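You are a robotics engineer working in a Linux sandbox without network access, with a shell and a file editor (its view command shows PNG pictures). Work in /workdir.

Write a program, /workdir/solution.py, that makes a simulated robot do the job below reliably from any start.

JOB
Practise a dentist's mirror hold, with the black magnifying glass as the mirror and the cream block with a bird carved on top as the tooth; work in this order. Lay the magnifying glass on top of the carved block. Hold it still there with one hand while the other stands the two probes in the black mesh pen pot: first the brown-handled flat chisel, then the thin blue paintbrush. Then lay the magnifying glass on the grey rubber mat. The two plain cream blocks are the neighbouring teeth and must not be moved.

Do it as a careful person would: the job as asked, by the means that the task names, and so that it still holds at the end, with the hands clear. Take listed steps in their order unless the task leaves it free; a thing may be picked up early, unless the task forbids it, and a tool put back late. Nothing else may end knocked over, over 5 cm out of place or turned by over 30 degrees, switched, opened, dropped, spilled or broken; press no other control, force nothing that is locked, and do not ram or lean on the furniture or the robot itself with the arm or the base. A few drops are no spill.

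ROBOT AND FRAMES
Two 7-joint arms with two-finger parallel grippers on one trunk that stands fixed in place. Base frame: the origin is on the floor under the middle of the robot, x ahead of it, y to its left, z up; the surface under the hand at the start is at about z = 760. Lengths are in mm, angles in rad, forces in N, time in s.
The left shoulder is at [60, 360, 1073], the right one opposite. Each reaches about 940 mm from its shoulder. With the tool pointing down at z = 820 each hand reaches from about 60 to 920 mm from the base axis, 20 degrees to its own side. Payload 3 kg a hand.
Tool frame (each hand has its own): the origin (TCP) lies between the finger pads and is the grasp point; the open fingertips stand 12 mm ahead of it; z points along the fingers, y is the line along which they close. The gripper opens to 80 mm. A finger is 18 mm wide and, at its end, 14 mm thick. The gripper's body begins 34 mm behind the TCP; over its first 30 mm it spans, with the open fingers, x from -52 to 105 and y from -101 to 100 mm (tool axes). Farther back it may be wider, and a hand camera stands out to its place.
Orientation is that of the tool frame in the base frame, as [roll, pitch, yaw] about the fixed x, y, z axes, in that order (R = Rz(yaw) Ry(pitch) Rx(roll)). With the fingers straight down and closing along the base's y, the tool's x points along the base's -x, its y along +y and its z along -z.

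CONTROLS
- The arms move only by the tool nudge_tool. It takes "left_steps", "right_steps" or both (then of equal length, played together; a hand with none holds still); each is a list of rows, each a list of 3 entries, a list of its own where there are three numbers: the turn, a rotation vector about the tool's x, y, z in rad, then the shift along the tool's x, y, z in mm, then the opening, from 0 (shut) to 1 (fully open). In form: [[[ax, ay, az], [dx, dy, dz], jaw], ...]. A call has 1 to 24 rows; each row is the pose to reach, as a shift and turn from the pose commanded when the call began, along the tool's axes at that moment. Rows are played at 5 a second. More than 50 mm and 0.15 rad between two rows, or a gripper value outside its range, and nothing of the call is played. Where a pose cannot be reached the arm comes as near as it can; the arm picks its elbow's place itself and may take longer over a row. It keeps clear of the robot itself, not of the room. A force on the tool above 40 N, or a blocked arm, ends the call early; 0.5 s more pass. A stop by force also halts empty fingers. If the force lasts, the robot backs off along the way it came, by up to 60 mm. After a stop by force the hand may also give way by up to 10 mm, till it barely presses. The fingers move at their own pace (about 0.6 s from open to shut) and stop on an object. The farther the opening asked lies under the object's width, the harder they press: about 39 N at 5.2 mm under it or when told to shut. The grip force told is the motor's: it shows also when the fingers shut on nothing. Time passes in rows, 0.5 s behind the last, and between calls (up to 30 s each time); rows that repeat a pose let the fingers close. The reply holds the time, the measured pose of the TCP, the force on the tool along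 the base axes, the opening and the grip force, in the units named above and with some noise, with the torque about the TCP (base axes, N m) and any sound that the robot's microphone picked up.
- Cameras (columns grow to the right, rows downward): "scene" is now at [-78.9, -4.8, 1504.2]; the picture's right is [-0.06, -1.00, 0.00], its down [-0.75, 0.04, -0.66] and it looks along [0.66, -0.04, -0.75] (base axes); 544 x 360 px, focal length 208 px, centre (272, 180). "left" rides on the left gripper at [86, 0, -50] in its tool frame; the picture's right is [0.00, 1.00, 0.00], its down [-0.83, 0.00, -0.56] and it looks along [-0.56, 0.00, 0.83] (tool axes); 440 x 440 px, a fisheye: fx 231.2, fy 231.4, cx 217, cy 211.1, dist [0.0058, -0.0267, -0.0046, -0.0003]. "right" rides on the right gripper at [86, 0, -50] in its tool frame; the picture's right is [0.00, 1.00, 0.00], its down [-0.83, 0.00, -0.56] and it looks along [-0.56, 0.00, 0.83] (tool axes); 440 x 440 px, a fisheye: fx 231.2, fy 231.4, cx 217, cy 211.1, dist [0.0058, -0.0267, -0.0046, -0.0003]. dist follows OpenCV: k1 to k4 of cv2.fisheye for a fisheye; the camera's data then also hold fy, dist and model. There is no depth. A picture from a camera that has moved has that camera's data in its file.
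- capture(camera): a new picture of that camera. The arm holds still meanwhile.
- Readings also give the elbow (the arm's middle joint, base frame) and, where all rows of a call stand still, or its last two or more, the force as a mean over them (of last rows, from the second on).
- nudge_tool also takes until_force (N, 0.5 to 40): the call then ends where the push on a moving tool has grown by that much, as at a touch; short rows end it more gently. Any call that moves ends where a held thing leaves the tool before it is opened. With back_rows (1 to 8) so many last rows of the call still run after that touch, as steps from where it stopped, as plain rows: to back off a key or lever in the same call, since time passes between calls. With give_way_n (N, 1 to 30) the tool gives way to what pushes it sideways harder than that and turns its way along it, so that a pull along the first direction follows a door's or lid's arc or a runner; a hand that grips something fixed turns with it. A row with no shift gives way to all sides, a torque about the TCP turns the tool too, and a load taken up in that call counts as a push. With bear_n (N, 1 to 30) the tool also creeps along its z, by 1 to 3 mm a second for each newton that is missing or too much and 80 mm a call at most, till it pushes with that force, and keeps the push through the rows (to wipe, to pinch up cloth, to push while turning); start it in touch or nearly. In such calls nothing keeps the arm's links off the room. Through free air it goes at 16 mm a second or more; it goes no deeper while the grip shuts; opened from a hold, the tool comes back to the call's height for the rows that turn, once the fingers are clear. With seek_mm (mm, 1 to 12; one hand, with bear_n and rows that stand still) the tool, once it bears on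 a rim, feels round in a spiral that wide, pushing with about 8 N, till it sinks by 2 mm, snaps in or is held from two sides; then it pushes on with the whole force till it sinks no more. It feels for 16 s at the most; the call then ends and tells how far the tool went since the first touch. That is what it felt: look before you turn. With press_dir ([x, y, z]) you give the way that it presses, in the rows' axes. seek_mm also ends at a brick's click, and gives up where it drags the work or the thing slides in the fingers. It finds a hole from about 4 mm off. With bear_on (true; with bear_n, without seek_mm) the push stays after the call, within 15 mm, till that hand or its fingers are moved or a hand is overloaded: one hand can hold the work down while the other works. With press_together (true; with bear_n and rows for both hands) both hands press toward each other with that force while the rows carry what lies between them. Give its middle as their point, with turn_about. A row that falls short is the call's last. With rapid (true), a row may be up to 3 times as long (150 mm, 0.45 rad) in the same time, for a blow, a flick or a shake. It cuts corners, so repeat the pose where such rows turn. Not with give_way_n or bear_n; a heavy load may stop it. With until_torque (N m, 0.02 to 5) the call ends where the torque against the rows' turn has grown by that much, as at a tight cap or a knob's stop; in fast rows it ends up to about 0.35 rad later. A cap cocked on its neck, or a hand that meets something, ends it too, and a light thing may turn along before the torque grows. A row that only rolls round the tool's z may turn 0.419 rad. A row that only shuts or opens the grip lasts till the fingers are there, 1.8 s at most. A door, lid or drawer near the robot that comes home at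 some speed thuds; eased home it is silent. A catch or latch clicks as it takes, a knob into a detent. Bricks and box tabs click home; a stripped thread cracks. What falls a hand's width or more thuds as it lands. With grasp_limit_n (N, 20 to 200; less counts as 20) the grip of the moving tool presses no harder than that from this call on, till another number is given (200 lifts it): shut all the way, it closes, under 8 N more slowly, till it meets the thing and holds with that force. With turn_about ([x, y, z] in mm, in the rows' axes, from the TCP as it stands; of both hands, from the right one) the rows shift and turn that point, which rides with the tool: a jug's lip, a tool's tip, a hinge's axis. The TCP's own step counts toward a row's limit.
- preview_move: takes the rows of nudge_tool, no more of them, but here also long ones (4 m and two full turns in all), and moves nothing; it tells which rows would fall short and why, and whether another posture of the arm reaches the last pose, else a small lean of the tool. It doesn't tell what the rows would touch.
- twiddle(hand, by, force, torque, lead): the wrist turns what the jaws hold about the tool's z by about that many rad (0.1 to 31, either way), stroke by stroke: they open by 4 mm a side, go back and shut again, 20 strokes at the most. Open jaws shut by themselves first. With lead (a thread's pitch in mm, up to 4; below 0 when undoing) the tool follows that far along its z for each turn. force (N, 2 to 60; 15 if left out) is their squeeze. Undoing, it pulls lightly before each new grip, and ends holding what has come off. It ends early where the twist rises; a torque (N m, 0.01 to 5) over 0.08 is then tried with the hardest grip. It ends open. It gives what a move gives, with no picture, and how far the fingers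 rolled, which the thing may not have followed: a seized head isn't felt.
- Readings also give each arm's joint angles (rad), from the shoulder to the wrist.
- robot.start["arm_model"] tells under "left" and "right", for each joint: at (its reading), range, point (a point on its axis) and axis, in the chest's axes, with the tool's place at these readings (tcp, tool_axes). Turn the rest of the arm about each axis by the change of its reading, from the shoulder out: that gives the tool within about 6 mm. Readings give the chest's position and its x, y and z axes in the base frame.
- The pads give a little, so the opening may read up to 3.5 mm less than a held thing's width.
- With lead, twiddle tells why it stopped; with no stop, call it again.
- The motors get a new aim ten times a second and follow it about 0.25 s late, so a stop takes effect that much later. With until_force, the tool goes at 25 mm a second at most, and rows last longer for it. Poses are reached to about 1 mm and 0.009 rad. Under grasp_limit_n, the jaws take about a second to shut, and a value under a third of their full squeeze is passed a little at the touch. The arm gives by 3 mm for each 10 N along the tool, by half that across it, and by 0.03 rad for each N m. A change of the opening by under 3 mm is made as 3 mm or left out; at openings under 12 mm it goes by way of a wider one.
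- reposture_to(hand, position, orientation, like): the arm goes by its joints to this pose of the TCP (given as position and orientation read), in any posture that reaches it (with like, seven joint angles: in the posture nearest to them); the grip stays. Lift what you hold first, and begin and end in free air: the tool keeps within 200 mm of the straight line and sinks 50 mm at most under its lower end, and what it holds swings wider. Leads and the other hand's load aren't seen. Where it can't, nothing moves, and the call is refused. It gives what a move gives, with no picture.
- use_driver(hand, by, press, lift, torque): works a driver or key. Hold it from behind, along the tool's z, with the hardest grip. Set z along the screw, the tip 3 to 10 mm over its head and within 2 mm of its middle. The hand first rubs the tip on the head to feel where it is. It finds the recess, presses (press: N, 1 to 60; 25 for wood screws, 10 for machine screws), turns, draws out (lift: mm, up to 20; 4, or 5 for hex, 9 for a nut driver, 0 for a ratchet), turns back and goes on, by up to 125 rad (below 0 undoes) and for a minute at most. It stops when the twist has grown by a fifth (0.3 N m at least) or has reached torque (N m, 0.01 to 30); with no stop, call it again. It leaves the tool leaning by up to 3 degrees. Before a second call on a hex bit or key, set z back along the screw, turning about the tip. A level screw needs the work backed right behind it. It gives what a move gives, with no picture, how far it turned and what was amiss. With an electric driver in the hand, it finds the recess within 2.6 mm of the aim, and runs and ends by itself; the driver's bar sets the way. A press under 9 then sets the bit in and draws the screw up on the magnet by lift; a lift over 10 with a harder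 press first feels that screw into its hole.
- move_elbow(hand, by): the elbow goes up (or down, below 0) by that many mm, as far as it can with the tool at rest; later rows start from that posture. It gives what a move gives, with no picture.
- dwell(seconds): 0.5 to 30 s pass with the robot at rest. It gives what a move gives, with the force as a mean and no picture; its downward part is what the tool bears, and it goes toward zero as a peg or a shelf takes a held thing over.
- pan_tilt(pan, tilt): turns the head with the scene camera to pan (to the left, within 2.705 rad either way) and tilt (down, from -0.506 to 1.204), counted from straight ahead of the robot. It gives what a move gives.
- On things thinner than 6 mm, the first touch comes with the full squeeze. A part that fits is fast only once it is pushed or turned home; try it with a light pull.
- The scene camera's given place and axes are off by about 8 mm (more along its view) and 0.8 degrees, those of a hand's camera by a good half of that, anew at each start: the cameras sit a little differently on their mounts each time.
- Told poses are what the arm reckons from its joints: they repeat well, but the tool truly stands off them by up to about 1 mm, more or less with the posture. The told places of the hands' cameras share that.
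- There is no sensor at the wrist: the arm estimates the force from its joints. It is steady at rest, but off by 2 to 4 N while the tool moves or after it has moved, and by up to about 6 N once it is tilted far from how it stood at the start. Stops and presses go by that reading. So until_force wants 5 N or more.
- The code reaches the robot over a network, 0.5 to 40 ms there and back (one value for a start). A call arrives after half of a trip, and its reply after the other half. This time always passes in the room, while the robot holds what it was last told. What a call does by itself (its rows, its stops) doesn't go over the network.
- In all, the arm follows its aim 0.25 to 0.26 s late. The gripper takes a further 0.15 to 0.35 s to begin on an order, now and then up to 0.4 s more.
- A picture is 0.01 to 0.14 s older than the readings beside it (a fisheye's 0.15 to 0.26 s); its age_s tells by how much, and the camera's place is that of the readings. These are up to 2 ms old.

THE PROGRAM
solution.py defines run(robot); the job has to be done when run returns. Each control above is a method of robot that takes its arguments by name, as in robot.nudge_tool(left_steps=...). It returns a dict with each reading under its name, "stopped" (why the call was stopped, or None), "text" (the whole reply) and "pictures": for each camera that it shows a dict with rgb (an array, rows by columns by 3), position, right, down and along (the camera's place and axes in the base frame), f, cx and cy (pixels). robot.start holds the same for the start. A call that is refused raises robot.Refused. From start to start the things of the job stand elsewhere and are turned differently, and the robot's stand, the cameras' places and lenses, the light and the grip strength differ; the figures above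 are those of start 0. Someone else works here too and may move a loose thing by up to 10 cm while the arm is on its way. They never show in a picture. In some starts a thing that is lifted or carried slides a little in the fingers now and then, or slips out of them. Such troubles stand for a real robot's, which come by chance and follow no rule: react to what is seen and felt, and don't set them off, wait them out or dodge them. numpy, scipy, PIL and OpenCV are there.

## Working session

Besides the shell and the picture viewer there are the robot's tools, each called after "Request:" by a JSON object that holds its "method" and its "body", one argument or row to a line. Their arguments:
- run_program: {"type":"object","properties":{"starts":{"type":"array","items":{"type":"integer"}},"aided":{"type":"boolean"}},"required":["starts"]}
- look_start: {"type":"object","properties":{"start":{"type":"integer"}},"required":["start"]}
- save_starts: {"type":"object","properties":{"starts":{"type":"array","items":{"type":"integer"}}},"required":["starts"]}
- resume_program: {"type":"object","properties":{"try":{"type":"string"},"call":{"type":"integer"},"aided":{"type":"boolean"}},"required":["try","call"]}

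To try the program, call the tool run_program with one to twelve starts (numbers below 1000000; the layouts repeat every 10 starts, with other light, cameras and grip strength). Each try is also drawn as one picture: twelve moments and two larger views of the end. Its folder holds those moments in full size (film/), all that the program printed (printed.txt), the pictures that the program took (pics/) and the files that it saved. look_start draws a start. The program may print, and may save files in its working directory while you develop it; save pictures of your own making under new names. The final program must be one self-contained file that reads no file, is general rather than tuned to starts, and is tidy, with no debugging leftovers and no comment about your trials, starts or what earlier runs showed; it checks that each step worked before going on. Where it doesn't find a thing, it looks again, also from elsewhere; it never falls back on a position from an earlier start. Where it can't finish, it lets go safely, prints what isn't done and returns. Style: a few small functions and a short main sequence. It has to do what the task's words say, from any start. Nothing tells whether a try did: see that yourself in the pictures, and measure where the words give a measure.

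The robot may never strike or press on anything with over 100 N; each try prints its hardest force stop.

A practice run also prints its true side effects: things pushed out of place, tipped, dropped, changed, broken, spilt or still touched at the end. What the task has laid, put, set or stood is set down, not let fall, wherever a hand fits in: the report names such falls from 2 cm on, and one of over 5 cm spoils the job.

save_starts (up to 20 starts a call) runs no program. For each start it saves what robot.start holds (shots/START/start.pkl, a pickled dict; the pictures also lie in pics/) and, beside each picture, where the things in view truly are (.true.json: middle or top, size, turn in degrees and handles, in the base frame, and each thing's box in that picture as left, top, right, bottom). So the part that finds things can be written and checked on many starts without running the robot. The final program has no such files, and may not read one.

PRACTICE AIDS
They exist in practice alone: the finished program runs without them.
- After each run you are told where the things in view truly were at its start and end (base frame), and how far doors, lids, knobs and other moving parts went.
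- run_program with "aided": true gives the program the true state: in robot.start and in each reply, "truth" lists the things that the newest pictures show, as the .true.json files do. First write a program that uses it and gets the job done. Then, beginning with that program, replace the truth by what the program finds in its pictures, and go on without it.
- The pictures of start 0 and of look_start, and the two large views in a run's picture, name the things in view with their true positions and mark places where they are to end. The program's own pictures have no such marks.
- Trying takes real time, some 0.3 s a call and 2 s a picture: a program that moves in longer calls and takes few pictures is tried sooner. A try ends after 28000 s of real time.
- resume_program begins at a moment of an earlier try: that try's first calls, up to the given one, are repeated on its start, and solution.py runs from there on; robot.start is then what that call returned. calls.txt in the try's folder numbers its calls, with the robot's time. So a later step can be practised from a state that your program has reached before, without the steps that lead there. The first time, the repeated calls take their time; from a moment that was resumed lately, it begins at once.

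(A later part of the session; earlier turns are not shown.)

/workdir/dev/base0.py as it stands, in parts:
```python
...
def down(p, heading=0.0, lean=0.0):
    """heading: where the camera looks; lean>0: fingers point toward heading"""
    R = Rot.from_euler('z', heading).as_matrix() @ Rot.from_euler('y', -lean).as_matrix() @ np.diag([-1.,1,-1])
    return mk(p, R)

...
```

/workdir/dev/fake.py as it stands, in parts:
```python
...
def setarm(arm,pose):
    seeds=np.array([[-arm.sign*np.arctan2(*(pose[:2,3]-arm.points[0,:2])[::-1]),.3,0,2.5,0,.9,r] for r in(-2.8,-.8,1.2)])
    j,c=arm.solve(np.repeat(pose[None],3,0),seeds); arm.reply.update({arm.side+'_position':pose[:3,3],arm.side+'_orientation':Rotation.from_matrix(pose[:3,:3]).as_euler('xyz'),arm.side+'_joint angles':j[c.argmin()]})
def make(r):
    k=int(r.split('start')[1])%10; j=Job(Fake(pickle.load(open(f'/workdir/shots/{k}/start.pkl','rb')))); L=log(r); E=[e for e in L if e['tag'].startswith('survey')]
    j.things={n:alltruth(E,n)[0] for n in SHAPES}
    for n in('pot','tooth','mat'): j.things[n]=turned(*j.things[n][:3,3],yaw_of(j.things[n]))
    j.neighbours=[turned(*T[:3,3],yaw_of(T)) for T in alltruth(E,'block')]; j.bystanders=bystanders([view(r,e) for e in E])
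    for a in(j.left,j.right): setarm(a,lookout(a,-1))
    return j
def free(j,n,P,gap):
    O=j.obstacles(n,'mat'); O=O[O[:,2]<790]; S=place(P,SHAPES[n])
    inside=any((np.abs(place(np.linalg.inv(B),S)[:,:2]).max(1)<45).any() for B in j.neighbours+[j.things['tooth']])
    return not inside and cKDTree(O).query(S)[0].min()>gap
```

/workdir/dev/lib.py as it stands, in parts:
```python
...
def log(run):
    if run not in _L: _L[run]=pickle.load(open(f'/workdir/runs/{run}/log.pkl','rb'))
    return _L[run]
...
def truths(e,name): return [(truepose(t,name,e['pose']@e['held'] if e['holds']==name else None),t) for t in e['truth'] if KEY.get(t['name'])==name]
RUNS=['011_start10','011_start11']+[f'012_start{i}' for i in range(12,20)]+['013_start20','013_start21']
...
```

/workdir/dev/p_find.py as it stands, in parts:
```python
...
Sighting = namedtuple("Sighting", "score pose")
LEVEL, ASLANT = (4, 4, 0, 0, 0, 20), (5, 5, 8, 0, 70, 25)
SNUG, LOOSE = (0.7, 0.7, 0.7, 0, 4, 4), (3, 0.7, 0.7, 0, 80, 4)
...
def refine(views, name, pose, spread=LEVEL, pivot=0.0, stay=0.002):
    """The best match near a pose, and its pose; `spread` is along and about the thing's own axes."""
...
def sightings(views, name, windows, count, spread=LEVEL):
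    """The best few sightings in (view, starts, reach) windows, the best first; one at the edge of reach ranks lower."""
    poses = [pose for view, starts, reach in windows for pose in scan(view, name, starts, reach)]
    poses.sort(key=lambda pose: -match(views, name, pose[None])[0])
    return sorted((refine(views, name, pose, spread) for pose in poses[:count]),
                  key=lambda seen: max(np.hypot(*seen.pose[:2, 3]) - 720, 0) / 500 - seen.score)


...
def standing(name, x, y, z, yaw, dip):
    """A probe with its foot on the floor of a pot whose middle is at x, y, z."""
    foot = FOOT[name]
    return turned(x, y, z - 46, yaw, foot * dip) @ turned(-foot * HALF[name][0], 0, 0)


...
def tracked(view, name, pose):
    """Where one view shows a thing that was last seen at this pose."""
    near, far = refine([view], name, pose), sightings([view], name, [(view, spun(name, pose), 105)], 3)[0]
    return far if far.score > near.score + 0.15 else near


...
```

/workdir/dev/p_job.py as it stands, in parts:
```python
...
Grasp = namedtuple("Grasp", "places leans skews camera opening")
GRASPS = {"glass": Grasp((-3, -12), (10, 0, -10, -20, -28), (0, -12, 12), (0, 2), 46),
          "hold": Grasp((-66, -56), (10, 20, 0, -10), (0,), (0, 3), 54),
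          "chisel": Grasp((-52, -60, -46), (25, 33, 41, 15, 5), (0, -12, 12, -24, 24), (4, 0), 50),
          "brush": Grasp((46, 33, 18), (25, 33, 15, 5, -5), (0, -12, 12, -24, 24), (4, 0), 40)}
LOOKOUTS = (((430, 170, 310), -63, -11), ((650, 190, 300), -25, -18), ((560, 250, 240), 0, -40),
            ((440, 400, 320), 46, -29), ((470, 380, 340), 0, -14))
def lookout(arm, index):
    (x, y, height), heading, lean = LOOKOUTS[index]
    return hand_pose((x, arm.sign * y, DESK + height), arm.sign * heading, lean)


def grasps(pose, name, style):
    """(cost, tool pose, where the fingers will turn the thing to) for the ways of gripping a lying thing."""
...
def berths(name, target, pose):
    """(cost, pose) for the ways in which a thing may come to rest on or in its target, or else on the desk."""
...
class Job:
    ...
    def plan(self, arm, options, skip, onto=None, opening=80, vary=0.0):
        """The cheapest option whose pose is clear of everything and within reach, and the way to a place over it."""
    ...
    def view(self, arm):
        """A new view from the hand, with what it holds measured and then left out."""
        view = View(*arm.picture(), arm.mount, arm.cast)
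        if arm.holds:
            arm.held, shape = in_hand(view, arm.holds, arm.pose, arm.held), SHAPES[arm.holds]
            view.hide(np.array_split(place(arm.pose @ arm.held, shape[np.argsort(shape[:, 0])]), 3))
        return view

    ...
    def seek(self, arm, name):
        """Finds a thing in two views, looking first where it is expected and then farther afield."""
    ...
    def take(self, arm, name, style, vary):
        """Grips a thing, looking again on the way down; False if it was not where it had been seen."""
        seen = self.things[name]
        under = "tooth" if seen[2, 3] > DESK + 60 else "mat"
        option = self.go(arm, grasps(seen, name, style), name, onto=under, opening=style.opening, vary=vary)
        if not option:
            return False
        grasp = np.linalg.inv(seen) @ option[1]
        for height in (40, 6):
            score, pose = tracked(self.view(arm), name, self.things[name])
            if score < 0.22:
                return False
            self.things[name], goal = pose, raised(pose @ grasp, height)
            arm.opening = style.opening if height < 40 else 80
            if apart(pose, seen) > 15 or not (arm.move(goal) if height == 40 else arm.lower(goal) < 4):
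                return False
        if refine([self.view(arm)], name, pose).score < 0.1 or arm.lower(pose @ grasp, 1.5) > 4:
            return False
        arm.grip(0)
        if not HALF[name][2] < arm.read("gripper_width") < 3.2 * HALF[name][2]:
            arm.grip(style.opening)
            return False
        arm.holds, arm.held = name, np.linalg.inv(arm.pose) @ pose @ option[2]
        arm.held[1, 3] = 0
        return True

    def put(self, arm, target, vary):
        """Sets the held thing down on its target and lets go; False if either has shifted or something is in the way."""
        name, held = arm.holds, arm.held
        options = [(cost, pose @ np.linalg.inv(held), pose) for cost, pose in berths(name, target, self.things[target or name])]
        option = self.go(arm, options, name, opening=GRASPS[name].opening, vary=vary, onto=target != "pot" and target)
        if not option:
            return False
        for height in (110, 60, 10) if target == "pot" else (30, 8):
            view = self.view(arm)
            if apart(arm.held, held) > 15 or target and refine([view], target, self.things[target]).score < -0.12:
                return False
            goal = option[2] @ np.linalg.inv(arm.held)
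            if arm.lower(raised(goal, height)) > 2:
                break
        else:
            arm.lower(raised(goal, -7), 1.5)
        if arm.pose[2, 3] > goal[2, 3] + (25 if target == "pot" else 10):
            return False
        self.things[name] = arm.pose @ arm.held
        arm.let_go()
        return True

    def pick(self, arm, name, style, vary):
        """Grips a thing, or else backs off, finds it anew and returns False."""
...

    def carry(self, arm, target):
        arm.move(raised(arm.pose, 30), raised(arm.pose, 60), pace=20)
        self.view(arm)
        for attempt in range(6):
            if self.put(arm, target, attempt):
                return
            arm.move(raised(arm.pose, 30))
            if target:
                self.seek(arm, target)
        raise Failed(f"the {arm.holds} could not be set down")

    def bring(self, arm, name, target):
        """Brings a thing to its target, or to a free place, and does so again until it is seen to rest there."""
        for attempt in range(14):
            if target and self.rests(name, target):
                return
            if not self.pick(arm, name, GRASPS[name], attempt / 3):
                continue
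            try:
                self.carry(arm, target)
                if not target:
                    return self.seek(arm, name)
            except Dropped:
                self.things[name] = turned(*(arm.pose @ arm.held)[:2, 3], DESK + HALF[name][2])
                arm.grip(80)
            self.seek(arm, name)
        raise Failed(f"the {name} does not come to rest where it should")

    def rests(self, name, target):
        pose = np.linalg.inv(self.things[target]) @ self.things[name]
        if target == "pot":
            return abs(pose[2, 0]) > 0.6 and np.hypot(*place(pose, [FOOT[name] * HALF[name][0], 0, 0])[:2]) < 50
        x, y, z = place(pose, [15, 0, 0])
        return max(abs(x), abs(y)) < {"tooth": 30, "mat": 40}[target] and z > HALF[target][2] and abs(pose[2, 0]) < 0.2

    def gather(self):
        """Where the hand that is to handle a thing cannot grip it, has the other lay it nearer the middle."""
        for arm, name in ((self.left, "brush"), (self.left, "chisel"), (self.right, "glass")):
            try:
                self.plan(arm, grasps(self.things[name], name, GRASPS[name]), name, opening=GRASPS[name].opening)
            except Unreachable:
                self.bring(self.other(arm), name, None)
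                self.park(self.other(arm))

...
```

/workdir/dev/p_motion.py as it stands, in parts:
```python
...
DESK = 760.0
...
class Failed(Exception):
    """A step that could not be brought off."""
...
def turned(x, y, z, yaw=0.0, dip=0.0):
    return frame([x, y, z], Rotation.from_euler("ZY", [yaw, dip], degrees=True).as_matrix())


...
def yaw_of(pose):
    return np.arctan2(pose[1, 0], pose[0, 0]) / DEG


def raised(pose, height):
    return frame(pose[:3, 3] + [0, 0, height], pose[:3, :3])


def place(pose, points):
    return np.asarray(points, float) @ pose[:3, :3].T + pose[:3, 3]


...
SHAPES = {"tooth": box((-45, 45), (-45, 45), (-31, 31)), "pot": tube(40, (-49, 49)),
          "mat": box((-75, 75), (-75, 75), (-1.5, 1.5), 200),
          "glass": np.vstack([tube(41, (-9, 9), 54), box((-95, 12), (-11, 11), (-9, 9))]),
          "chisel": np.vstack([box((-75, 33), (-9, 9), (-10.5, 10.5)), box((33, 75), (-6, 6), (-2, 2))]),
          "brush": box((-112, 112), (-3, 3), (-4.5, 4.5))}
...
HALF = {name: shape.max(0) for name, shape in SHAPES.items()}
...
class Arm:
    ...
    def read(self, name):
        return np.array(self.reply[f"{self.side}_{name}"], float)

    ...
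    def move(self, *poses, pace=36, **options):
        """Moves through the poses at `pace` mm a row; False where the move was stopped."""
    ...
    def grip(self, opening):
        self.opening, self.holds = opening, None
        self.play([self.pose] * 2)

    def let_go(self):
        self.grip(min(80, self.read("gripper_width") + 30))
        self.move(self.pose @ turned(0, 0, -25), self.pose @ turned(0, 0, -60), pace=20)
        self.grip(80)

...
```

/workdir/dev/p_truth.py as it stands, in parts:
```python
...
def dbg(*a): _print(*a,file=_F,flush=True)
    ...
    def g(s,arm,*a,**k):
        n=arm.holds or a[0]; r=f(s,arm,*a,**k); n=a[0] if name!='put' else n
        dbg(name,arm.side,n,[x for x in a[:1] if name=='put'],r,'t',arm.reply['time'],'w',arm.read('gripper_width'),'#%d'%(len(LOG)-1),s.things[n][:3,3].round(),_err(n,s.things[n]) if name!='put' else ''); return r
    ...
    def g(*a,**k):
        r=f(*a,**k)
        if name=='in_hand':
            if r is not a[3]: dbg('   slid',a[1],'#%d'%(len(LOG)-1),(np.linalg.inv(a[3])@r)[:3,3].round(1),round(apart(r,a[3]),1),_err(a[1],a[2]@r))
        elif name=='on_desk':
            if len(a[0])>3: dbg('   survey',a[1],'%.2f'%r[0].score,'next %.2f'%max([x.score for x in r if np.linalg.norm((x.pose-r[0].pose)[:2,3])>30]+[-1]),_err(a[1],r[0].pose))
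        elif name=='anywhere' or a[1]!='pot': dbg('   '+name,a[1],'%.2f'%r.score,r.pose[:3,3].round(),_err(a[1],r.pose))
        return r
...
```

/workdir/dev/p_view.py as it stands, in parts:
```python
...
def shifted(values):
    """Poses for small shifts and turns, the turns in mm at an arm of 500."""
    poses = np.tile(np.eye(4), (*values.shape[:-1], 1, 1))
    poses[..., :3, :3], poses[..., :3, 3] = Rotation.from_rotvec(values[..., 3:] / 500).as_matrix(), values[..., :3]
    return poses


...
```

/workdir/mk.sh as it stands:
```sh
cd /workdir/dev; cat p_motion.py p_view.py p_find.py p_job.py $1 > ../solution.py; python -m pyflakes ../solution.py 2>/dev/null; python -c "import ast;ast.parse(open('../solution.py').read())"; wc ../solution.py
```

Request:
{"method": "run_program", "body": {
  "starts": [24],
  "aided": true
}}

```text
start 24: the program ran to its end; ended at 362 s after 326 calls; force stops 0; side effects: none; picture: runs/016_start24/film.png
truly, at the start (base frame, mm): magnifying glass middle [420.0, -435.0, 769.0], turned 112.0 degrees; carved bird block middle [570.0, -79.0, 791.0], turned -112.0 degrees; flat chisel middle [609.0, 71.0, 771.0], turned -25.0 degrees; pen pot middle [333.0, 322.0, 809.0], turned 128.0 degrees; art brush middle [465.0, 34.0, 765.0], turned -79.0 degrees; rubber carving mat middle [617.0, -302.0, 761.0], turned 103.0 degrees; plain basswood block middle [644.0, 204.0, 791.0], turned 135.0 degrees; plain basswood block middle [745.0, -141.0, 791.0], turned -102.0 degrees; amplifier power switch middle [729.0, -439.0, 823.0], turned to -22.0 degrees (shut -22.0, open 22.0); source knob middle [732.0, -489.0, 822.0], turned to 0.0 degrees (shut 0.0, open 70.0); eraser middle [780.0, -330.0, 766.0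], turned -70.0 degrees; volume knob middle [735.0, -545.0, 822.0], turned to 0.0 degrees (shut 0.0, open 270.0); amplifier middle [750.0, -500.0, 787.0], turned -90.0 degrees; speaker plug middle [777.0, -553.0, 826.0], turned -90.0 degrees; pencil middle [836.0, -221.0, 764.0], turned -87.0 degrees; pencil middle [865.0, -220.0, 764.0], turned -92.0 degrees
truly, at the end (base frame, mm): magnifying glass middle [360.0, -120.0, 769.0], turned 141.0 degrees; carved bird block middle [570.0, -79.0, 791.0], turned -112.0 degrees; flat chisel middle [359.0, 50.0, 771.0], turned -22.0 degrees; pen pot middle [333.0, 322.0, 809.0], turned 128.0 degrees; art brush middle [408.0, 123.0, 765.0], turned -63.0 degrees; rubber carving mat middle [617.0, -302.0, 761.0], turned 103.0 degrees; plain basswood block middle [644.0, 204.0, 791.0], turned 135.0 degrees; plain basswood block middle [745.0, -141.0, 791.0], turned -102.0 degrees; sanding block middle [615.0, 385.0, 775.0], turned -10.0 degrees; wide gouge middle [590.0, 555.0, 776.0], turned -88.0 degrees; source knob middle [732.0, -489.0, 822.0], turned to 0.0 degrees (shut 0.0, open 70.0); narrow gouge middle [632.0, 555.0, 776.0], turned -92.0 degrees; tool tray middle [635.0, 555.0, 771.0], turned -90.0 degrees; amplifier middle [750.0, -500.0, 787.0], turned -90.0 degrees
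truly, parts that move: amplifier power switch turns from -22 (shut) to 22 (open) degrees: -22 at the start, -22 to -22 on the way, -22 at the end; source knob turns from 0 (shut) to 70 (open) degrees: 0 at the start, 0 to 0 on the way, 0 at the end; volume knob turns from 0 (shut) to 270 (open) degrees: 0 at the start, 0 to 0 on the way, 0 at the end; alt key slides from 0 (shut) to 3 (open) mm: -0 at the start, -0 to -0 on the way, -0 at the end; function key slides from 0 (shut) to 3 (open) mm: -0 at the start, -0 to -0 on the way, -0 at the end; control key slides from 0 (shut) to 3 (open) mm: -0 at the start, -0 to -0 on the way, -0 at the end; space bar slides from 0 (shut) to 3 (open) mm: -0 at the start, -0 to -0 on the way, -0 at the end; shift key slides from 0 (shut) to 3 (open) mm: -0 at the start, -0 to -0 on the way, -0 at the end
```

```bash
cd /workdir; grep -v "survey\|tracked\|check\|anywhere" runs/016_start24/dbg.txt | cut -c1-130
```

```text
   plan cost 0.0 gap 324.8 by 153 heading 111
take right glass [] True t 69.1 w 24.6 #12 [ 416. -424.  769.] err [-4. 11.  0.] yaw -2
EXP glass -82 30 [(0, [789.0, 808.0])] 24.6
EXP glass -82 30 [(0, [819.0, 838.0])] 24.6
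EXP glass -82 40 [(0, [859.0, 878.0])] 24.6
   plan cost 3.0 gap 35.4 by 35 heading 109
   touch 7.1 above
put right glass [None] True t 93.7 w 80.0 #18 [ 410. -121.  769.] 
seek right glass [] None t 100.7 w 80.0 #20 [ 413. -134.  769.] err [ 1. -2.  0.] yaw -0
   plan cost 0.0 gap 32.4 by 33 heading 111
take right glass [] True t 112.8 w 24.6 #23 [ 409. -123.  769.] err [-3.  9.  0.] yaw 1
EXP glass -66 30 [(0, [789.0, 808.0])] 24.6
EXP glass -66 30 [(0, [819.0, 838.0])] 24.6
EXP glass -66 40 [(0, [859.0, 878.0])] 24.6
   plan cost 0.5 gap 45.5 by 50 heading 112
   touch 7.0 above
put right glass [None] True t 136.3 w 80.0 #29 [ 360. -120.  769.] 
seek right glass [] None t 142.8 w 80.0 #31 [ 364. -130.  769.] err [ 0. -2.  0.] yaw 0
   plan cost 0.0 gap 44.3 by 50 heading 112
take right glass [] True t 155.2 w 23.8 #34 [ 364. -128.  769.] err [-0. -0.  0.] yaw -2
EXP glass -45 30 [(0, [789.0, 808.0])] 23.8
EXP glass -45 30 [(0, [819.0, 838.0])] 23.8
EXP glass -45 40 [(0, [859.0, 878.0])] 23.8
   plan cost 0.4 gap 29.1 by 34 heading 140
   touch 7.0 above
put right glass [None] True t 178.8 w 79.6 #40 [ 361. -120.  769.] 
seek right glass [] None t 185.5 w 79.6 #42 [ 359. -121.  769.] err [-1. -1.  0.] yaw -2
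   plan cost 2.7 gap 10.8 by 13 heading 132
take left chisel [] True t 207.8 w 20.7 #45 [608.  71. 770.] err [-1. -0. -0.] yaw 0
EXP chisel 20 30 [(2, [788.0, 814.0])] 20.7
EXP chisel 20 30 [(2, [818.0, 844.0])] 20.7
EXP chisel 20 40 [(2, [858.0, 885.0])] 20.7
   plan cost 2.5 gap 25.6 by 98 heading 155
   touch 6.9 above
put left chisel [None] True t 233.6 w 80.0 #51 [360.  50. 770.] 
seek left chisel [] None t 240.5 w 80.0 #53 [360.  48. 770.] err [ 1. -2. -1.] yaw -1
   plan cost 0.6 gap 25.6 by 81 heading -91
take left brush [] False t 260.9 w 53.4 #56 [466.  34. 764.] err [ 1. -0. -0.] yaw -0
seek left brush [] None t 269.5 w 79.6 #58 [446.  31. 764.] err [ 1. -1. -0.] yaw 0
   plan cost 0.0 gap 25.9 by 83 heading -93
take left brush [] False t 283.5 w 53.4 #61 [446.  32. 764.] err [ 1. -0. -0.] yaw 0
seek left brush [] None t 292.0 w 79.6 #63 [446.  32. 764.] err [ 1. -0. -0.] yaw -0
   plan cost 0.4 gap 33.5 by 79 heading -93
take left brush [] False t 306.7 w 53.8 #66 [447.  33. 764.] err [ 2.  1. -0.] yaw 0
seek left brush [] None t 315.4 w 79.6 #68 [447.  32. 764.] err [ 1. -0. -0.] yaw -0
   plan cost 0.4 gap 20.5 by 58 heading -93
take left brush [] True t 327.9 w 5.1 #71 [447.  29. 764.] err [ 1. -3. -0.] yaw -0
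EXP brush -45 30 [(0, [790.0, 800.0])] 5.1
EXP brush -45 30 [(0, [819.0, 829.0])] 5.1
EXP brush -45 40 [(0, [860.0, 869.0])] 5.1
   plan cost 1.3 gap 20.5 by 96 heading -63
   touch 7.1 above
put left brush [None] True t 352.0 w 80.0 #77 [410. 120. 765.] 
seek left brush [] None t 357.4 w 80.0 #79 [409. 123. 764.] err [ 1. -0. -0.] yaw -0
neighbours [[643.0, 205.0], [643.0, 204.0], [643.0, 204.0], [644.0, 204.0], [643.0, 204.0], [645.0, 206.0], [644.0, 203.0], [745.0
```

```bash
cd /workdir; cat > /tmp/a.py <<'E'
exec(open('/workdir/dev/fake.py').read())
wide={'chisel':GRASPS['chisel']._replace(places=(-52,-64,-25,0,22),leans=(25,5,-15,41),skews=(0,-18,18,-34,34),opening=56),'brush':GRASPS['brush']._replace(places=(46,72,10,-30,-65),leans=(25,5,-15),skews=(0,-18,18,-36,36))}
rng=np.random.default_rng(0)
def ok(j,arm,n,g):
    try: j.plan(arm,grasps(j.things[n],n,g),n,onto='mat',opening=g.opening); return 1
    except Unreachable: return 0
for r in RUNS[int(sys.argv[1]):10:2]:
    j=make(r); a=j.right; o,_=j.plan(a,grasps(j.things['glass'],'glass',GRASPS['glass']),'glass',opening=46)
    a.holds,a.held='glass',np.linalg.inv(o[1])@j.things['glass']
    o,_=j.plan(a,[(c,p@np.linalg.inv(a.held),p) for c,p in berths('glass','tooth',j.things['tooth'])],'glass',onto='tooth',opening=46)
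    a.holds=None; j.things['glass']=o[2]; o,_=j.plan(a,grasps(o[2],'glass',GRASPS['hold']),'glass',onto='tooth',opening=54); H=o[1]; out=[]
    for n in('chisel','brush'):
        P0=j.things[n]; R=[]
        while len(R)<12:
            an=rng.uniform(0,6.28); d=rng.uniform(40,100); P=turned(d*np.cos(an),d*np.sin(an),0)@P0@turned(0,0,0,rng.normal(0,10))
            if not free(j,n,P,15) or place(P,SHAPES[n])[:,0].min()<190: continue
            j.things[n]=P; setarm(a,H); s=ok(j,j.left,n,GRASPS[n]); w=s or ok(j,j.left,n,wide[n]); setarm(a,lookout(a,-1)); f=w or ok(j,j.left,n,wide[n]) or ok(j,a,n,wide[n]); R.append((s,w,f))
        out.append((n,np.sum(R,0).tolist())); j.things[n]=P0
        if n=='chisel': j.things[n]=standing(n,*j.things['pot'][:3,3],0,73)
    print(r[-2:],out,flush=True)
E
python /tmp/a.py 0 & python /tmp/a.py 1; wait
python - <<'E'
exec(open('/workdir/dev/ev2.py').read().split("if __name__")[0])
import glob
for d in sorted(glob.glob('/workdir/runs/01[1-5]_*')):
    r=d.split('/')[-1]; L=log(r); out=[]
    for n in('glass','chisel','brush','pot','tooth','mat'):
        last=None
        for i,e in enumerate(L):
            if e['holds']==n: break
            t=truths(e,n)
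            if not t: continue
            T=t[0][0]
            if last is not None and np.linalg.norm((T-last)[:2,3])>15: out.append('%s #%d %s d%s yaw%.0f'%(n,i,e['tag'],(T-last)[:2,3].round().tolist(),yaw_of(T)-yaw_of(last)))
            last=T
    if out: print(r,out)
E
```

```text
11 [('chisel', [12, 12, 12]), ('brush', [12, 12, 12])]
10 [('chisel', [10, 11, 11]), ('brush', [12, 12, 12])]
12 [('chisel', [12, 12, 12]), ('brush', [12, 12, 12])]
13 [('chisel', [5, 12, 12]), ('brush', [12, 12, 12])]
14 [('chisel', [9, 11, 11]), ('brush', [11, 12, 12])]
15 [('chisel', [11, 12, 12]), ('brush', [12, 12, 12])]
16 [('chisel', [12, 12, 12]), ('brush', [12, 12, 12])]
17 [('chisel', [12, 12, 12]), ('brush', [12, 12, 12])]
18 [('chisel', [12, 12, 12]), ('brush', [12, 12, 12])]
19 [('chisel', [12, 12, 12]), ('brush', [12, 12, 12])]
012_start12 ['pot #46 seek:pot::250 d[54.0, 5.0] yaw-9']
012_start15 ['glass #9 take:glass::6 d[-35.0, 44.0] yaw3']
014_start25 ['glass #11 take:glass::6 d[6.0, 69.0] yaw1']
```

```bash
cd /workdir; tail -22 runs/012_start12/printed.txt | cut -c1-170; python - <<'E'
exec(open('/workdir/dev/lib.py').read())
L=log('012_start12')
for i in range(38,len(L)): print(i,L[i]['tag'],L[i]['pose'][:3,3].round(),[t['centre'] for T,t in truths(L[i],'pot')],L[i]['things']['pot'][:2,3].round())
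E
```

```text
take right ['glass'] True t 43.4 w 16.8 plan [ 4.7 27.4  1. ]
put right ['tooth'] True t 60.0 w 79.5 plan [ 0.4 28.5  0. ]
take right ['glass'] True t 78.2 w 24.3 plan [ 0.5 30.   0. ]
take left ['chisel'] True t 95.8 w 20.4 plan [ 1.1 30.   0. ]
   slid chisel put:chisel:pot:110 [ 0.1  0.  -2.6] 3.3
put left ['pot'] True t 120.8 w 80.1 plan [ 4.4 18.4  1.5]
   moved chisel seek:chisel::250 [316. 376. 840.] [303.0, 372.0, 837.0] 14.0 75
take left ['brush'] True t 144.8 w 6.6 plan [ 2.  30.   0.6]
   DROPPED the brush slipped from the fingers 148.9 [452.  71. 884.]
   moved brush seek:brush::250 [445.  25. 764.] [446.0, 38.0, 765.0] 90.0 36
take left ['brush'] True t 183.6 w 7.5 plan [ 1.1 30.   0. ]
   DROPPED the brush slipped from the fingers 184.9 [445.  76. 835.]
   moved brush seek:brush::250 [445.  39. 764.] [445.0, 48.0, 765.0] 91.0 36
take left ['brush'] True t 205.8 w 7.5 plan [ 0.8 30.   0. ]
   slid brush put:brush:pot:110 [-0.7  0.  -0.3] 22.1
put left ['pot'] False t 217.8 w 7.5 plan [ 7.4 12.6  1.5]
   moved pot seek:pot::250 [321. 378. 809.] [375.0, 383.0, 809.0] -101.0 0
FAILED Failed('the left hand finds no clear pose within its reach')
..........................................................................................................................................................................
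38 take:brush::0 [447.  74. 781.] [[321.0, 378.0, 809.0]] [321. 378.]
39 seek:brush::250 [460.  64. 930.] [[321.0, 378.0, 809.0]] [321. 378.]
40 seek:brush::330 [ 472.   48. 1009.] [[321.0, 378.0, 809.0]] [321. 378.]
41 take:brush::40 [444.  85. 879.] [[321.0, 378.0, 809.0]] [321. 378.]
42 take:brush::6 [444.  86. 816.] [[321.0, 378.0, 809.0]] [321. 378.]
43 take:brush::0 [445.  86. 781.] [[321.0, 378.0, 809.0]] [321. 378.]
44 carry:brush:pot: [444.  85. 835.] [[321.0, 378.0, 809.0]] [321. 378.]
45 put:brush:pot:110 [ 367.  402. 1039.] [[321.0, 378.0, 809.0]] [321. 378.]
46 seek:pot::250 [ 402.  378. 1014.] [[375.0, 383.0, 809.0]] [321. 378.]
47 seek:pot::330 [ 388.  360. 1009.] [[375.0, 383.0, 809.0]] [375. 383.]
```

```bash
cd /workdir; python - <<'E'
p='dev/p_job.py'; s=open(p).read()
s=s.replace('''LOOKOUTS = (''','''MAKESHIFTS = {"glass": Grasp((-45, -12, -60, -76), (10, -10, -30), (0, -18, 18, -34, 34), (0, 2), 60),
              "chisel": Grasp((-20, 2, 22, -42, -62), (25, 5, -15, 41), (0, -18, 18, -34, 34), (1, 0), 56),
              "brush": Grasp((10, 46, 70, -25, -55), (25, 5, -15), (0, -18, 18, -36, 36), (1, 0), 42)}
LOOKOUTS = (''',1)
s=s.replace("        self.things[name] = arm.pose @ arm.held\n        arm.let_go()","        self.things[name] = option[2]\n        arm.let_go()")
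a=s.index('    def carry('); b=s.index('    def rests(')
s=s[:a]+'''    def carry(self, arm, target):
        """Lifts the held thing and sets it on its target or, where this grip cannot, in the open."""
        arm.move(raised(arm.pose, 30), raised(arm.pose, 60), pace=20)
        self.view(arm)
        for attempt in range(8):
            try:
                if self.put(arm, target, attempt):
                    return
            except Unreachable:
                target = None
            arm.move(raised(arm.pose, 30))
            if target:
                self.seek(arm, target)
        raise Failed(f"the {arm.holds} could not be set down")

    def shift(self, arm, name, target, vary):
        """One go at moving a thing; True if it was set down. What lies in a tight spot is first laid in the open."""
        try:
            gripped = self.pick(arm, name, GRASPS[name], vary)
        except Unreachable:
            gripped, target = self.pick(arm, name, MAKESHIFTS[name], vary), None
        if gripped:
            try:
                self.carry(arm, target)
            except Dropped:
                gripped, self.things[name] = False, turned(*(arm.pose @ arm.held)[:2, 3], DESK + HALF[name][2])
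                arm.grip(80)
            self.seek(arm, name)
        return gripped

    def bring(self, arm, name, target):
        """Moves a thing until it is seen to rest on its target; a glass that fell there is laid anew."""
        for attempt in range(16):
            laid = self.shift(arm, name, target, attempt / 3)
            if (laid or target == "pot") and (not target or self.rests(name, target)):
                return
        raise Failed(f"the {name} does not come to rest where it should")

'''+s[b:]
s=s.replace('''                self.plan(arm, grasps(self.things[name], name, GRASPS[name]), name, opening=GRASPS[name].opening)
''','''                self.plan(arm, grasps(self.things[name], name, MAKESHIFTS[name]), name, opening=MAKESHIFTS[name].opening)
''')
s=s.replace('''        for attempt in range(6):
            self.bring(self.right, "glass", "tooth")
            if self.pick''','''        for attempt in range(6):
            if not self.rests("glass", "tooth"):
                self.bring(self.right, "glass", "tooth")
            if self.pick''')
s=s.replace("if not HALF[name][2] < arm.read","if not 0.8 * HALF[name][2] < arm.read")
open(p,'w').write(s)
p='dev/p_find.py'; s=open(p).read()
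s=s.replace("LEVEL, ASLANT = (4, 4, 0, 0, 0, 20), (5, 5, 8, 0, 70, 25)","LEVEL, SIDEWAYS, ASLANT = (4, 4, 0, 0, 0, 20), (1.3, 4, 0, 0, 0, 20), (5, 5, 8, 0, 70, 25)")
s=s.replace("near, far = refine([view], name, pose), sightings(","near, far = refine([view], name, pose, SIDEWAYS), sightings(")
open(p,'w').write(s)
E
cat > /tmp/a.py <<'E'
exec(open('/workdir/dev/ev2.py').read().split("if __name__")[0])
import warnings; warnings.simplefilter('ignore')
pc=lambda a:np.percentile(a,[0,10,50,90,100]).round(2).tolist()
SIDEWAYS=eval(sys.argv[1]); R={}; rng=np.random.default_rng(1)
for r in RUNS+['014_start22','014_start24','015_start26','016_start24']:
    for i,e in enumerate(log(r)):
        k,n,_,h=(e['tag'].split(':')+['']*3)[:4]
        if k!='take' or h=='0' or not truths(e,n): continue
        T=truths(e,n)[0][0]; T=turned(*T[:3,3],yaw_of(T)); s,P=tracked(view(r,e),n,T@shifted(rng.normal(size=6)*[1.5,1.5,0,0,0,10])); d=(np.linalg.inv(T)@P)[:2,3]
        R.setdefault((n,int(T[2,3]>800),h),[]).append((s,*np.abs(d)))
print(SIDEWAYS)
for k,a in sorted(R.items()):
    a=np.array(a); print('  ',k,len(a),'score',pc(a[:,0])[:3],'along',pc(a[:,1])[2:],'side',pc(a[:,2])[2:])
E
python /tmp/a.py "(4,4,0,0,0,20)" >/tmp/o1 & python /tmp/a.py "(1,4,0,0,0,20)" > /tmp/o2; wait; cat /tmp/o[12]
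```

```text
(4, 4, 0, 0, 0, 20)
   ('brush', 0, '40') 22 score [0.76, 0.78, 0.79] along [0.57, 1.16, 1.68] side [0.62, 1.28, 1.48]
   ('brush', 0, '6') 22 score [0.62, 0.67, 0.77] along [0.46, 1.28, 3.3] side [0.87, 1.47, 1.74]
   ('chisel', 0, '40') 15 score [0.51, 0.53, 0.58] along [1.05, 1.39, 2.66] side [0.38, 0.92, 1.45]
   ('chisel', 0, '6') 15 score [0.42, 0.45, 0.57] along [1.14, 2.0, 2.74] side [0.87, 1.28, 2.43]
   ('glass', 0, '40') 24 score [0.57, 0.59, 0.64] along [1.11, 1.94, 6.99] side [0.9, 1.65, 3.2]
   ('glass', 0, '6') 24 score [0.47, 0.5, 0.6] along [1.4, 4.44, 6.93] side [0.66, 1.71, 2.08]
   ('glass', 1, '40') 27 score [0.39, 0.45, 0.52] along [1.46, 3.97, 4.87] side [0.83, 1.42, 2.94]
   ('glass', 1, '6') 27 score [0.41, 0.44, 0.5] along [1.54, 4.89, 13.48] side [0.66, 1.18, 2.29]
(1, 4, 0, 0, 0, 20)
   ('brush', 0, '40') 22 score [0.71, 0.76, 0.79] along [0.67, 1.32, 1.89] side [0.62, 1.31, 1.46]
   ('brush', 0, '6') 22 score [0.62, 0.66, 0.77] along [0.38, 1.12, 2.32] side [0.91, 1.56, 2.06]
   ('chisel', 0, '40') 15 score [0.51, 0.52, 0.57] along [0.99, 1.31, 2.52] side [0.56, 0.92, 1.47]
   ('chisel', 0, '6') 15 score [0.41, 0.46, 0.55] along [1.04, 1.97, 2.81] side [0.92, 1.39, 2.32]
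   ('glass', 0, '40') 24 score [0.55, 0.58, 0.62] along [0.41, 1.75, 2.84] side [0.92, 2.41, 3.26]
   ('glass', 0, '6') 24 score [0.39, 0.48, 0.59] along [0.96, 3.82, 5.05] side [0.35, 1.73, 2.09]
   ('glass', 1, '40') 27 score [0.34, 0.44, 0.51] along [1.01, 3.0, 4.68] side [0.55, 1.34, 2.91]
   ('glass', 1, '6') 27 score [0.37, 0.42, 0.5] along [1.53, 2.74, 3.27] side [0.94, 1.43, 2.3]
```

```bash
cd /workdir; sed -i 's/(1.3, 4, 0, 0, 0, 20)/(1, 4, 0, 0, 0, 20)/' dev/p_find.py; sh mk.sh p_truth.py; cat > dev/brief.sh <<'E'
for d in /workdir/runs/$1_*; do echo "== $d"; awk '/survey/{printf "%s %s/%s ",$2,$3,$5; next} /^neighbours/{print "\ncpu",$NF; next} /DROP|!!|False|slid|None\]/{printf "\n%s",substr($0,1,140); next} /anywhere/{if($3<0.65) printf "\n%s",substr($0,1,120); next} /check put/{if($4<0) printf "\n%s",$0; next} /check take|tracked/{ if($(2+($1=="check")+1)<0.3) printf "\n%s",$0; next} /plan cost/{if($5<12) printf "\n%s",$0}' $d/dbg.txt; done
E
```

```text
  917  5736 47497 ../solution.py
```

Request:
{"method": "run_program", "body": {
  "starts": [26,28,29,30],
  "aided": true
}}

```text
start 26: the program ran to its end; ended at 281 s after 232 calls; force stops 0; side effects: none; picture: runs/017_start26/film.png
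truly, at the start (base frame, mm): magnifying glass middle [274.0, -140.0, 769.0], turned 123.0 degrees; carved bird block middle [465.0, -59.0, 791.0], turned -145.0 degrees; flat chisel middle [509.0, 71.0, 771.0], turned -25.0 degrees; pen pot middle [359.0, 316.0, 809.0], turned 73.0 degrees; art brush middle [362.0, 131.0, 765.0], turned -80.0 degrees; rubber carving mat middle [530.0, -285.0, 761.0], turned -87.0 degrees; plain basswood block middle [680.0, 50.0, 791.0], turned -90.0 degrees; plain basswood block middle [639.0, -133.0, 791.0], turned 49.0 degrees; sanding block middle [515.0, 385.0, 775.0], turned -10.0 degrees; amplifier power switch middle [629.0, -439.0, 823.0], turned to -22.0 degrees (shut -22.0, open 22.0); eraser middle [680.0, -330.0, 766.0], turned -70.0 degrees; source knob middle [632.0, -489.0, 822.0], turned to 0.0 degrees (shut 0.0, open 70.0); pencil middle [736.0, -220.0, 764.0], turned -87.0 degrees; control key middle [715.0, 362.0, 776.0], slid to -0.0 (shut 0.0, open 3.0); function key middle [727.0, 342.0, 776.0], slid to -0.0 (shut 0.0, open 3.0); pencil middle [765.0, -220.0, 764.0], turned -92.0 degrees
truly, at the end (base frame, mm): magnifying glass middle [523.0, -282.0, 772.0], turned -41.0 degrees; carved bird block middle [465.0, -59.0, 791.0], turned -145.0 degrees; flat chisel middle [353.0, 318.0, 829.0], turned -46.0 degrees; pen pot middle [359.0, 316.0, 809.0], turned 73.0 degrees; art brush middle [331.0, 293.0, 866.0], turned 175.0 degrees; rubber carving mat middle [530.0, -285.0, 761.0], turned -87.0 degrees; plain basswood block middle [680.0, 50.0, 791.0], turned -90.0 degrees; plain basswood block middle [639.0, -133.0, 791.0], turned 49.0 degrees; sanding block middle [515.0, 385.0, 775.0], turned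 -10.0 degrees; source knob middle [632.0, -489.0, 822.0], turned to 0.0 degrees (shut 0.0, open 70.0); volume knob middle [635.0, -545.0, 822.0], turned to 0.0 degrees (shut 0.0, open 270.0); wide gouge middle [490.0, 555.0, 776.0], turned -88.0 degrees; narrow gouge middle [532.0, 555.0, 776.0], turned -92.0 degrees; amplifier middle [650.0, -500.0, 787.0], turned -90.0 degrees; speaker plug middle [677.0, -552.0, 826.0], turned -90.0 degrees; tool tray middle [535.0, 555.0, 771.0], turned -90.0 degrees
truly, parts that move: amplifier power switch turns from -22 (shut) to 22 (open) degrees: -22 at the start, -22 to -22 on the way, -22 at the end; source knob turns from 0 (shut) to 70 (open) degrees: 0 at the start, 0 to 0 on the way, 0 at the end; control key slides from 0 (shut) to 3 (open) mm: -0 at the start, -0 to -0 on the way, -0 at the end; function key slides from 0 (shut) to 3 (open) mm: -0 at the start, -0 to -0 on the way, -0 at the end; volume knob turns from 0 (shut) to 270 (open) degrees: 0 at the start, 0 to 0 on the way, 0 at the end; space bar slides from 0 (shut) to 3 (open) mm: -0 at the start, -0 to -0 on the way, -0 at the end; alt key slides from 0 (shut) to 3 (open) mm: -0 at the start, -0 to -0 on the way, -0 at the end; letter b key slides from 0 (shut) to 3 (open) mm: -0 at the start, -0 to -0 on the way, -0 at the end
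The job is done.

start 28: the program ran to its end; ended at 252 s after 201 calls; force stops 0; side effects: none; picture: runs/017_start28/film.png
truly, at the start (base frame, mm): magnifying glass middle [378.0, -320.0, 769.0], turned -16.0 degrees; carved bird block middle [641.0, -78.0, 791.0], turned -174.0 degrees; flat chisel middle [609.0, 121.0, 771.0], turned -25.0 degrees; pen pot middle [414.0, 483.0, 809.0], turned -172.0 degrees; art brush middle [323.0, 183.0, 765.0], turned 106.0 degrees; rubber carving mat middle [623.0, -277.0, 761.0], turned -90.0 degrees; plain basswood block middle [780.0, 100.0, 791.0], turned -90.0 degrees; plain basswood block middle [761.0, -111.0, 791.0], turned 85.0 degrees; sanding block middle [615.0, 435.0, 775.0], turned -10.0 degrees; amplifier power switch middle [729.0, -389.0, 823.0], turned to -22.0 degrees (shut -22.0, open 22.0); source knob middle [732.0, -439.0, 822.0], turned to 0.0 degrees (shut 0.0, open 70.0); control key middle [815.0, 412.0, 776.0], slid to -0.0 (shut 0.0, open 3.0); function key middle [827.0, 392.0, 776.0], slid to -0.0 (shut 0.0, open 3.0); alt key middle [840.0, 372.0, 776.0], slid to -0.0 (shut 0.0, open 3.0); shift key middle [836.0, 414.0, 778.0], slid to -0.0 (shut 0.0, open 3.0); letter z key middle [852.0, 388.0, 778.0], slid to -0.0 (shut 0.0, open 3.0)
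truly, at the end (base frame, mm): magnifying glass middle [617.0, -271.0, 772.0], turned -45.0 degrees; carved bird block middle [641.0, -78.0, 791.0], turned -174.0 degrees; flat chisel middle [410.0, 484.0, 828.0], turned 17.0 degrees; pen pot middle [414.0, 483.0, 809.0], turned -172.0 degrees; art brush middle [393.0, 460.0, 858.0], turned -150.0 degrees; rubber carving mat middle [623.0, -277.0, 761.0], turned -90.0 degrees; plain basswood block middle [780.0, 100.0, 791.0], turned -90.0 degrees; plain basswood block middle [761.0, -111.0, 791.0], turned 85.0 degrees; sanding block middle [615.0, 435.0, 775.0], turned -10.0 degrees; source knob middle [732.0, -439.0, 822.0], turned to 0.0 degrees (shut 0.0, open 70.0); volume knob middle [735.0, -495.0, 822.0], turned to 0.0 degrees (shut 0.0, open 270.0); wide gouge middle [590.0, 605.0, 776.0], turned -88.0 degrees; amplifier middle [750.0, -450.0, 787.0], turned -90.0 degrees; narrow gouge middle [632.0, 605.0, 776.0], turned -92.0 degrees; speaker plug middle [777.0, -503.0, 826.0], turned -90.0 degrees; tool tray middle [635.0, 605.0, 771.0], turned -90.0 degrees
truly, parts that move: amplifier power switch turns from -22 (shut) to 22 (open) degrees: -22 at the start, -22 to -22 on the way, -22 at the end; source knob turns from 0 (shut) to 70 (open) degrees: 0 at the start, 0 to 0 on the way, 0 at the end; control key slides from 0 (shut) to 3 (open) mm: -0 at the start, -0 to -0 on the way, -0 at the end; function key slides from 0 (shut) to 3 (open) mm: -0 at the start, -0 to -0 on the way, -0 at the end; alt key slides from 0 (shut) to 3 (open) mm: -0 at the start, -0 to -0 on the way, -0 at the end; shift key slides from 0 (shut) to 3 (open) mm: -0 at the start, -0 to -0 on the way, -0 at the end; letter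 z key slides from 0 (shut) to 3 (open) mm: -0 at the start, -0 to -0 on the way, -0 at the end; space bar slides from 0 (shut) to 3 (open) mm: -0 at the start, -0 to -0 on the way, -0 at the end
The job is done.

start 29: the program ran to its end; ended at 297 s after 234 calls; force stops 0; side effects: none; picture: runs/017_start29/film.png
truly, at the start (base frame, mm): magnifying glass middle [359.0, -150.0, 769.0], turned 154.0 degrees; carved bird block middle [586.0, -150.0, 791.0], turned 165.0 degrees; flat chisel middle [559.0, 71.0, 771.0], turned -25.0 degrees; pen pot middle [329.0, 439.0, 809.0], turned 158.0 degrees; art brush middle [363.0, 56.0, 765.0], turned -117.0 degrees; rubber carving mat middle [554.0, -300.0, 761.0], turned 80.0 degrees; plain basswood block middle [730.0, 50.0, 791.0], turned -90.0 degrees; plain basswood block middle [710.0, -100.0, 791.0], turned -90.0 degrees; sanding block middle [565.0, 385.0, 775.0], turned -10.0 degrees; control key middle [765.0, 362.0, 776.0], slid to -0.0 (shut 0.0, open 3.0); function key middle [777.0, 342.0, 776.0], slid to -0.0 (shut 0.0, open 3.0); alt key middle [790.0, 322.0, 776.0], slid to -0.0 (shut 0.0, open 3.0); shift key middle [786.0, 364.0, 778.0], slid to -0.0 (shut 0.0, open 3.0); amplifier power switch middle [679.0, -439.0, 823.0], turned to -22.0 degrees (shut -22.0, open 22.0); letter z key middle [802.0, 338.0, 778.0], slid to -0.0 (shut 0.0, open 3.0); letter x key middle [813.0, 322.0, 778.0], slid to -0.0 (shut 0.0, open 3.0)
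truly, at the end (base frame, mm): magnifying glass middle [548.0, -304.0, 772.0], turned 35.0 degrees; carved bird block middle [586.0, -150.0, 791.0], turned 165.0 degrees; flat chisel middle [310.0, 432.0, 838.0], turned 22.0 degrees; pen pot middle [329.0, 439.0, 809.0], turned 158.0 degrees; art brush middle [312.0, 414.0, 857.0], turned -134.0 degrees; rubber carving mat middle [554.0, -300.0, 761.0], turned 80.0 degrees; plain basswood block middle [730.0, 50.0, 791.0], turned -90.0 degrees; plain basswood block middle [710.0, -100.0, 791.0], turned -90.0 degrees; sanding block middle [565.0, 385.0, 775.0], turned -10.0 degrees; source knob middle [682.0, -489.0, 822.0], turned to 0.0 degrees (shut 0.0, open 70.0); wide gouge middle [540.0, 555.0, 776.0], turned -88.0 degrees; narrow gouge middle [582.0, 555.0, 776.0], turned -92.0 degrees; volume knob middle [685.0, -545.0, 822.0], turned to 0.0 degrees (shut 0.0, open 270.0); tool tray middle [585.0, 555.0, 771.0], turned -90.0 degrees; amplifier middle [700.0, -500.0, 787.0], turned -90.0 degrees; speaker plug middle [727.0, -552.0, 826.0], turned -90.0 degrees
truly, parts that move: control key slides from 0 (shut) to 3 (open) mm: -0 at the start, -0 to -0 on the way, -0 at the end; function key slides from 0 (shut) to 3 (open) mm: -0 at the start, -0 to -0 on the way, -0 at the end; alt key slides from 0 (shut) to 3 (open) mm: -0 at the start, -0 to -0 on the way, -0 at the end; shift key slides from 0 (shut) to 3 (open) mm: -0 at the start, -0 to -0 on the way, -0 at the end; amplifier power switch turns from -22 (shut) to 22 (open) degrees: -22 at the start, -22 to -22 on the way, -22 at the end; letter z key slides from 0 (shut) to 3 (open) mm: -0 at the start, -0 to -0 on the way, -0 at the end; letter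 x key slides from 0 (shut) to 3 (open) mm: -0 at the start, -0 to -0 on the way, -0 at the end; space bar slides from 0 (shut) to 3 (open) mm: -0 at the start, -0 to -0 on the way, -0 at the end
The job is done.

start 30: the program ran to its end; ended at 301 s after 256 calls; force stops 0; side effects: none; picture: runs/017_start30/film.png
truly, at the start (base frame, mm): magnifying glass middle [379.0, -279.0, 769.0], turned 96.0 degrees; carved bird block middle [433.0, -74.0, 791.0], turned -70.0 degrees; flat chisel middle [509.0, 71.0, 771.0], turned -25.0 degrees; pen pot middle [419.0, 201.0, 809.0], turned -170.0 degrees; art brush middle [210.0, 317.0, 765.0], turned -97.0 degrees; rubber carving mat middle [530.0, -285.0, 761.0], turned -87.0 degrees; plain basswood block middle [680.0, 50.0, 791.0], turned -90.0 degrees; plain basswood block middle [592.0, -141.0, 791.0], turned -21.0 degrees; alt key middle [740.0, 322.0, 776.0], slid to -0.0 (shut 0.0, open 3.0); function key middle [727.0, 342.0, 776.0], slid to -0.0 (shut 0.0, open 3.0); control key middle [715.0, 362.0, 776.0], slid to -0.0 (shut 0.0, open 3.0); letter z key middle [752.0, 338.0, 778.0], slid to -0.0 (shut 0.0, open 3.0); letter x key middle [763.0, 322.0, 778.0], slid to -0.0 (shut 0.0, open 3.0); shift key middle [736.0, 364.0, 778.0], slid to -0.0 (shut 0.0, open 3.0); letter c key middle [773.0, 306.0, 778.0], slid to -0.0 (shut 0.0, open 3.0); space bar middle [779.0, 261.0, 776.0], slid to -0.0 (shut 0.0, open 3.0)
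truly, at the end (base frame, mm): magnifying glass middle [524.0, -292.0, 772.0], turned 46.0 degrees; carved bird block middle [433.0, -74.0, 791.0], turned -70.0 degrees; flat chisel middle [416.0, 203.0, 828.0], turned -14.0 degrees; pen pot middle [419.0, 201.0, 809.0], turned -169.0 degrees; art brush middle [389.0, 191.0, 860.0], turned 174.0 degrees; rubber carving mat middle [530.0, -285.0, 761.0], turned -87.0 degrees; plain basswood block middle [680.0, 50.0, 791.0], turned -90.0 degrees; plain basswood block middle [592.0, -141.0, 791.0], turned -21.0 degrees; sanding block middle [515.0, 385.0, 775.0], turned -10.0 degrees; source knob middle [632.0, -489.0, 822.0], turned to 0.0 degrees (shut 0.0, open 70.0); volume knob middle [635.0, -545.0, 822.0], turned to 0.0 degrees (shut 0.0, open 270.0); wide gouge middle [490.0, 555.0, 776.0], turned -88.0 degrees; narrow gouge middle [532.0, 555.0, 776.0], turned -92.0 degrees; amplifier middle [650.0, -500.0, 787.0], turned -90.0 degrees; speaker plug middle [677.0, -552.0, 826.0], turned -90.0 degrees; tool tray middle [535.0, 555.0, 771.0], turned -90.0 degrees
truly, parts that move: alt key slides from 0 (shut) to 3 (open) mm: -0 at the start, -0 to -0 on the way, -0 at the end; function key slides from 0 (shut) to 3 (open) mm: -0 at the start, -0 to -0 on the way, -0 at the end; control key slides from 0 (shut) to 3 (open) mm: -0 at the start, -0 to -0 on the way, -0 at the end; letter z key slides from 0 (shut) to 3 (open) mm: -0 at the start, -0 to -0 on the way, -0 at the end; letter x key slides from 0 (shut) to 3 (open) mm: -0 at the start, -0 to -0 on the way, -0 at the end; shift key slides from 0 (shut) to 3 (open) mm: -0 at the start, -0 to -0 on the way, -0 at the end; letter c key slides from 0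 (shut) to 3 (open) mm: -0 at the start, -0 to -0 on the way, -0 at the end; space bar slides from 0 (shut) to 3 (open) mm: -0 at the start, -0 to -0 on the way, -0 at the end
The job is done.
```

```bash
cd /workdir; sh dev/brief.sh 017
```

```text
== /workdir/runs/017_start26
tooth 0.73/0.72 pot 0.43/0.32 mat 0.94/0.64 glass 0.80/0.50 chisel 0.69/0.62 brush 0.87/0.44 
   anywhere pot 0.60 [359. 316. 809.] err [ 0. -0.  0.] yaw -72
take left brush [] False t 171.1 w 79.5 #33 [402.  92. 764.] err [ 1. -3. -0.] yaw 0
   slid glass #50 [-0.5  1.4  1.2] 9.1 err [-1.  2.  3.] yaw 0
cpu 45
== /workdir/runs/017_start28
tooth 0.75/0.65 pot 0.61/0.22 mat 0.93/0.17 glass 0.83/0.37 chisel 0.52/0.30 brush 0.82/0.30 
   check take glass 0.23 #20 off 10
   slid chisel #24 [ 2.9 -0.  -2.8] 5.2 err [ 4. -3. -2.] yaw -1
   slid brush #33 [-3.8  1.2  1.8] 4.6 err [-1. -0. -0.] yaw 0
   plan cost 0.0 gap 7.5 by 125 heading -140
cpu 41
== /workdir/runs/017_start29
tooth 0.75/0.69 pot 0.53/0.27 mat 0.91/0.57 glass 0.78/0.35 chisel 0.64/0.53 brush 0.81/0.39 
   DROPPED the brush slipped from the fingers 183.0 [ 357.  455. 1060.]
   slid brush #41 [  2.9   0.3 -14.3] 23.2 err [ 1. -1. -1.] yaw -2
cpu 47
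== /workdir/runs/017_start30
tooth 0.76/0.74 pot 0.61/0.24 mat 0.90/0.63 glass 0.80/0.52 chisel 0.72/0.51 brush 0.81/0.41 
put right brush [None] True t 93.4 w 79.9 #15 [410. 120. 764.] 
   plan cost 0.0 gap 8.8 by 145 heading 180
cpu 45
```

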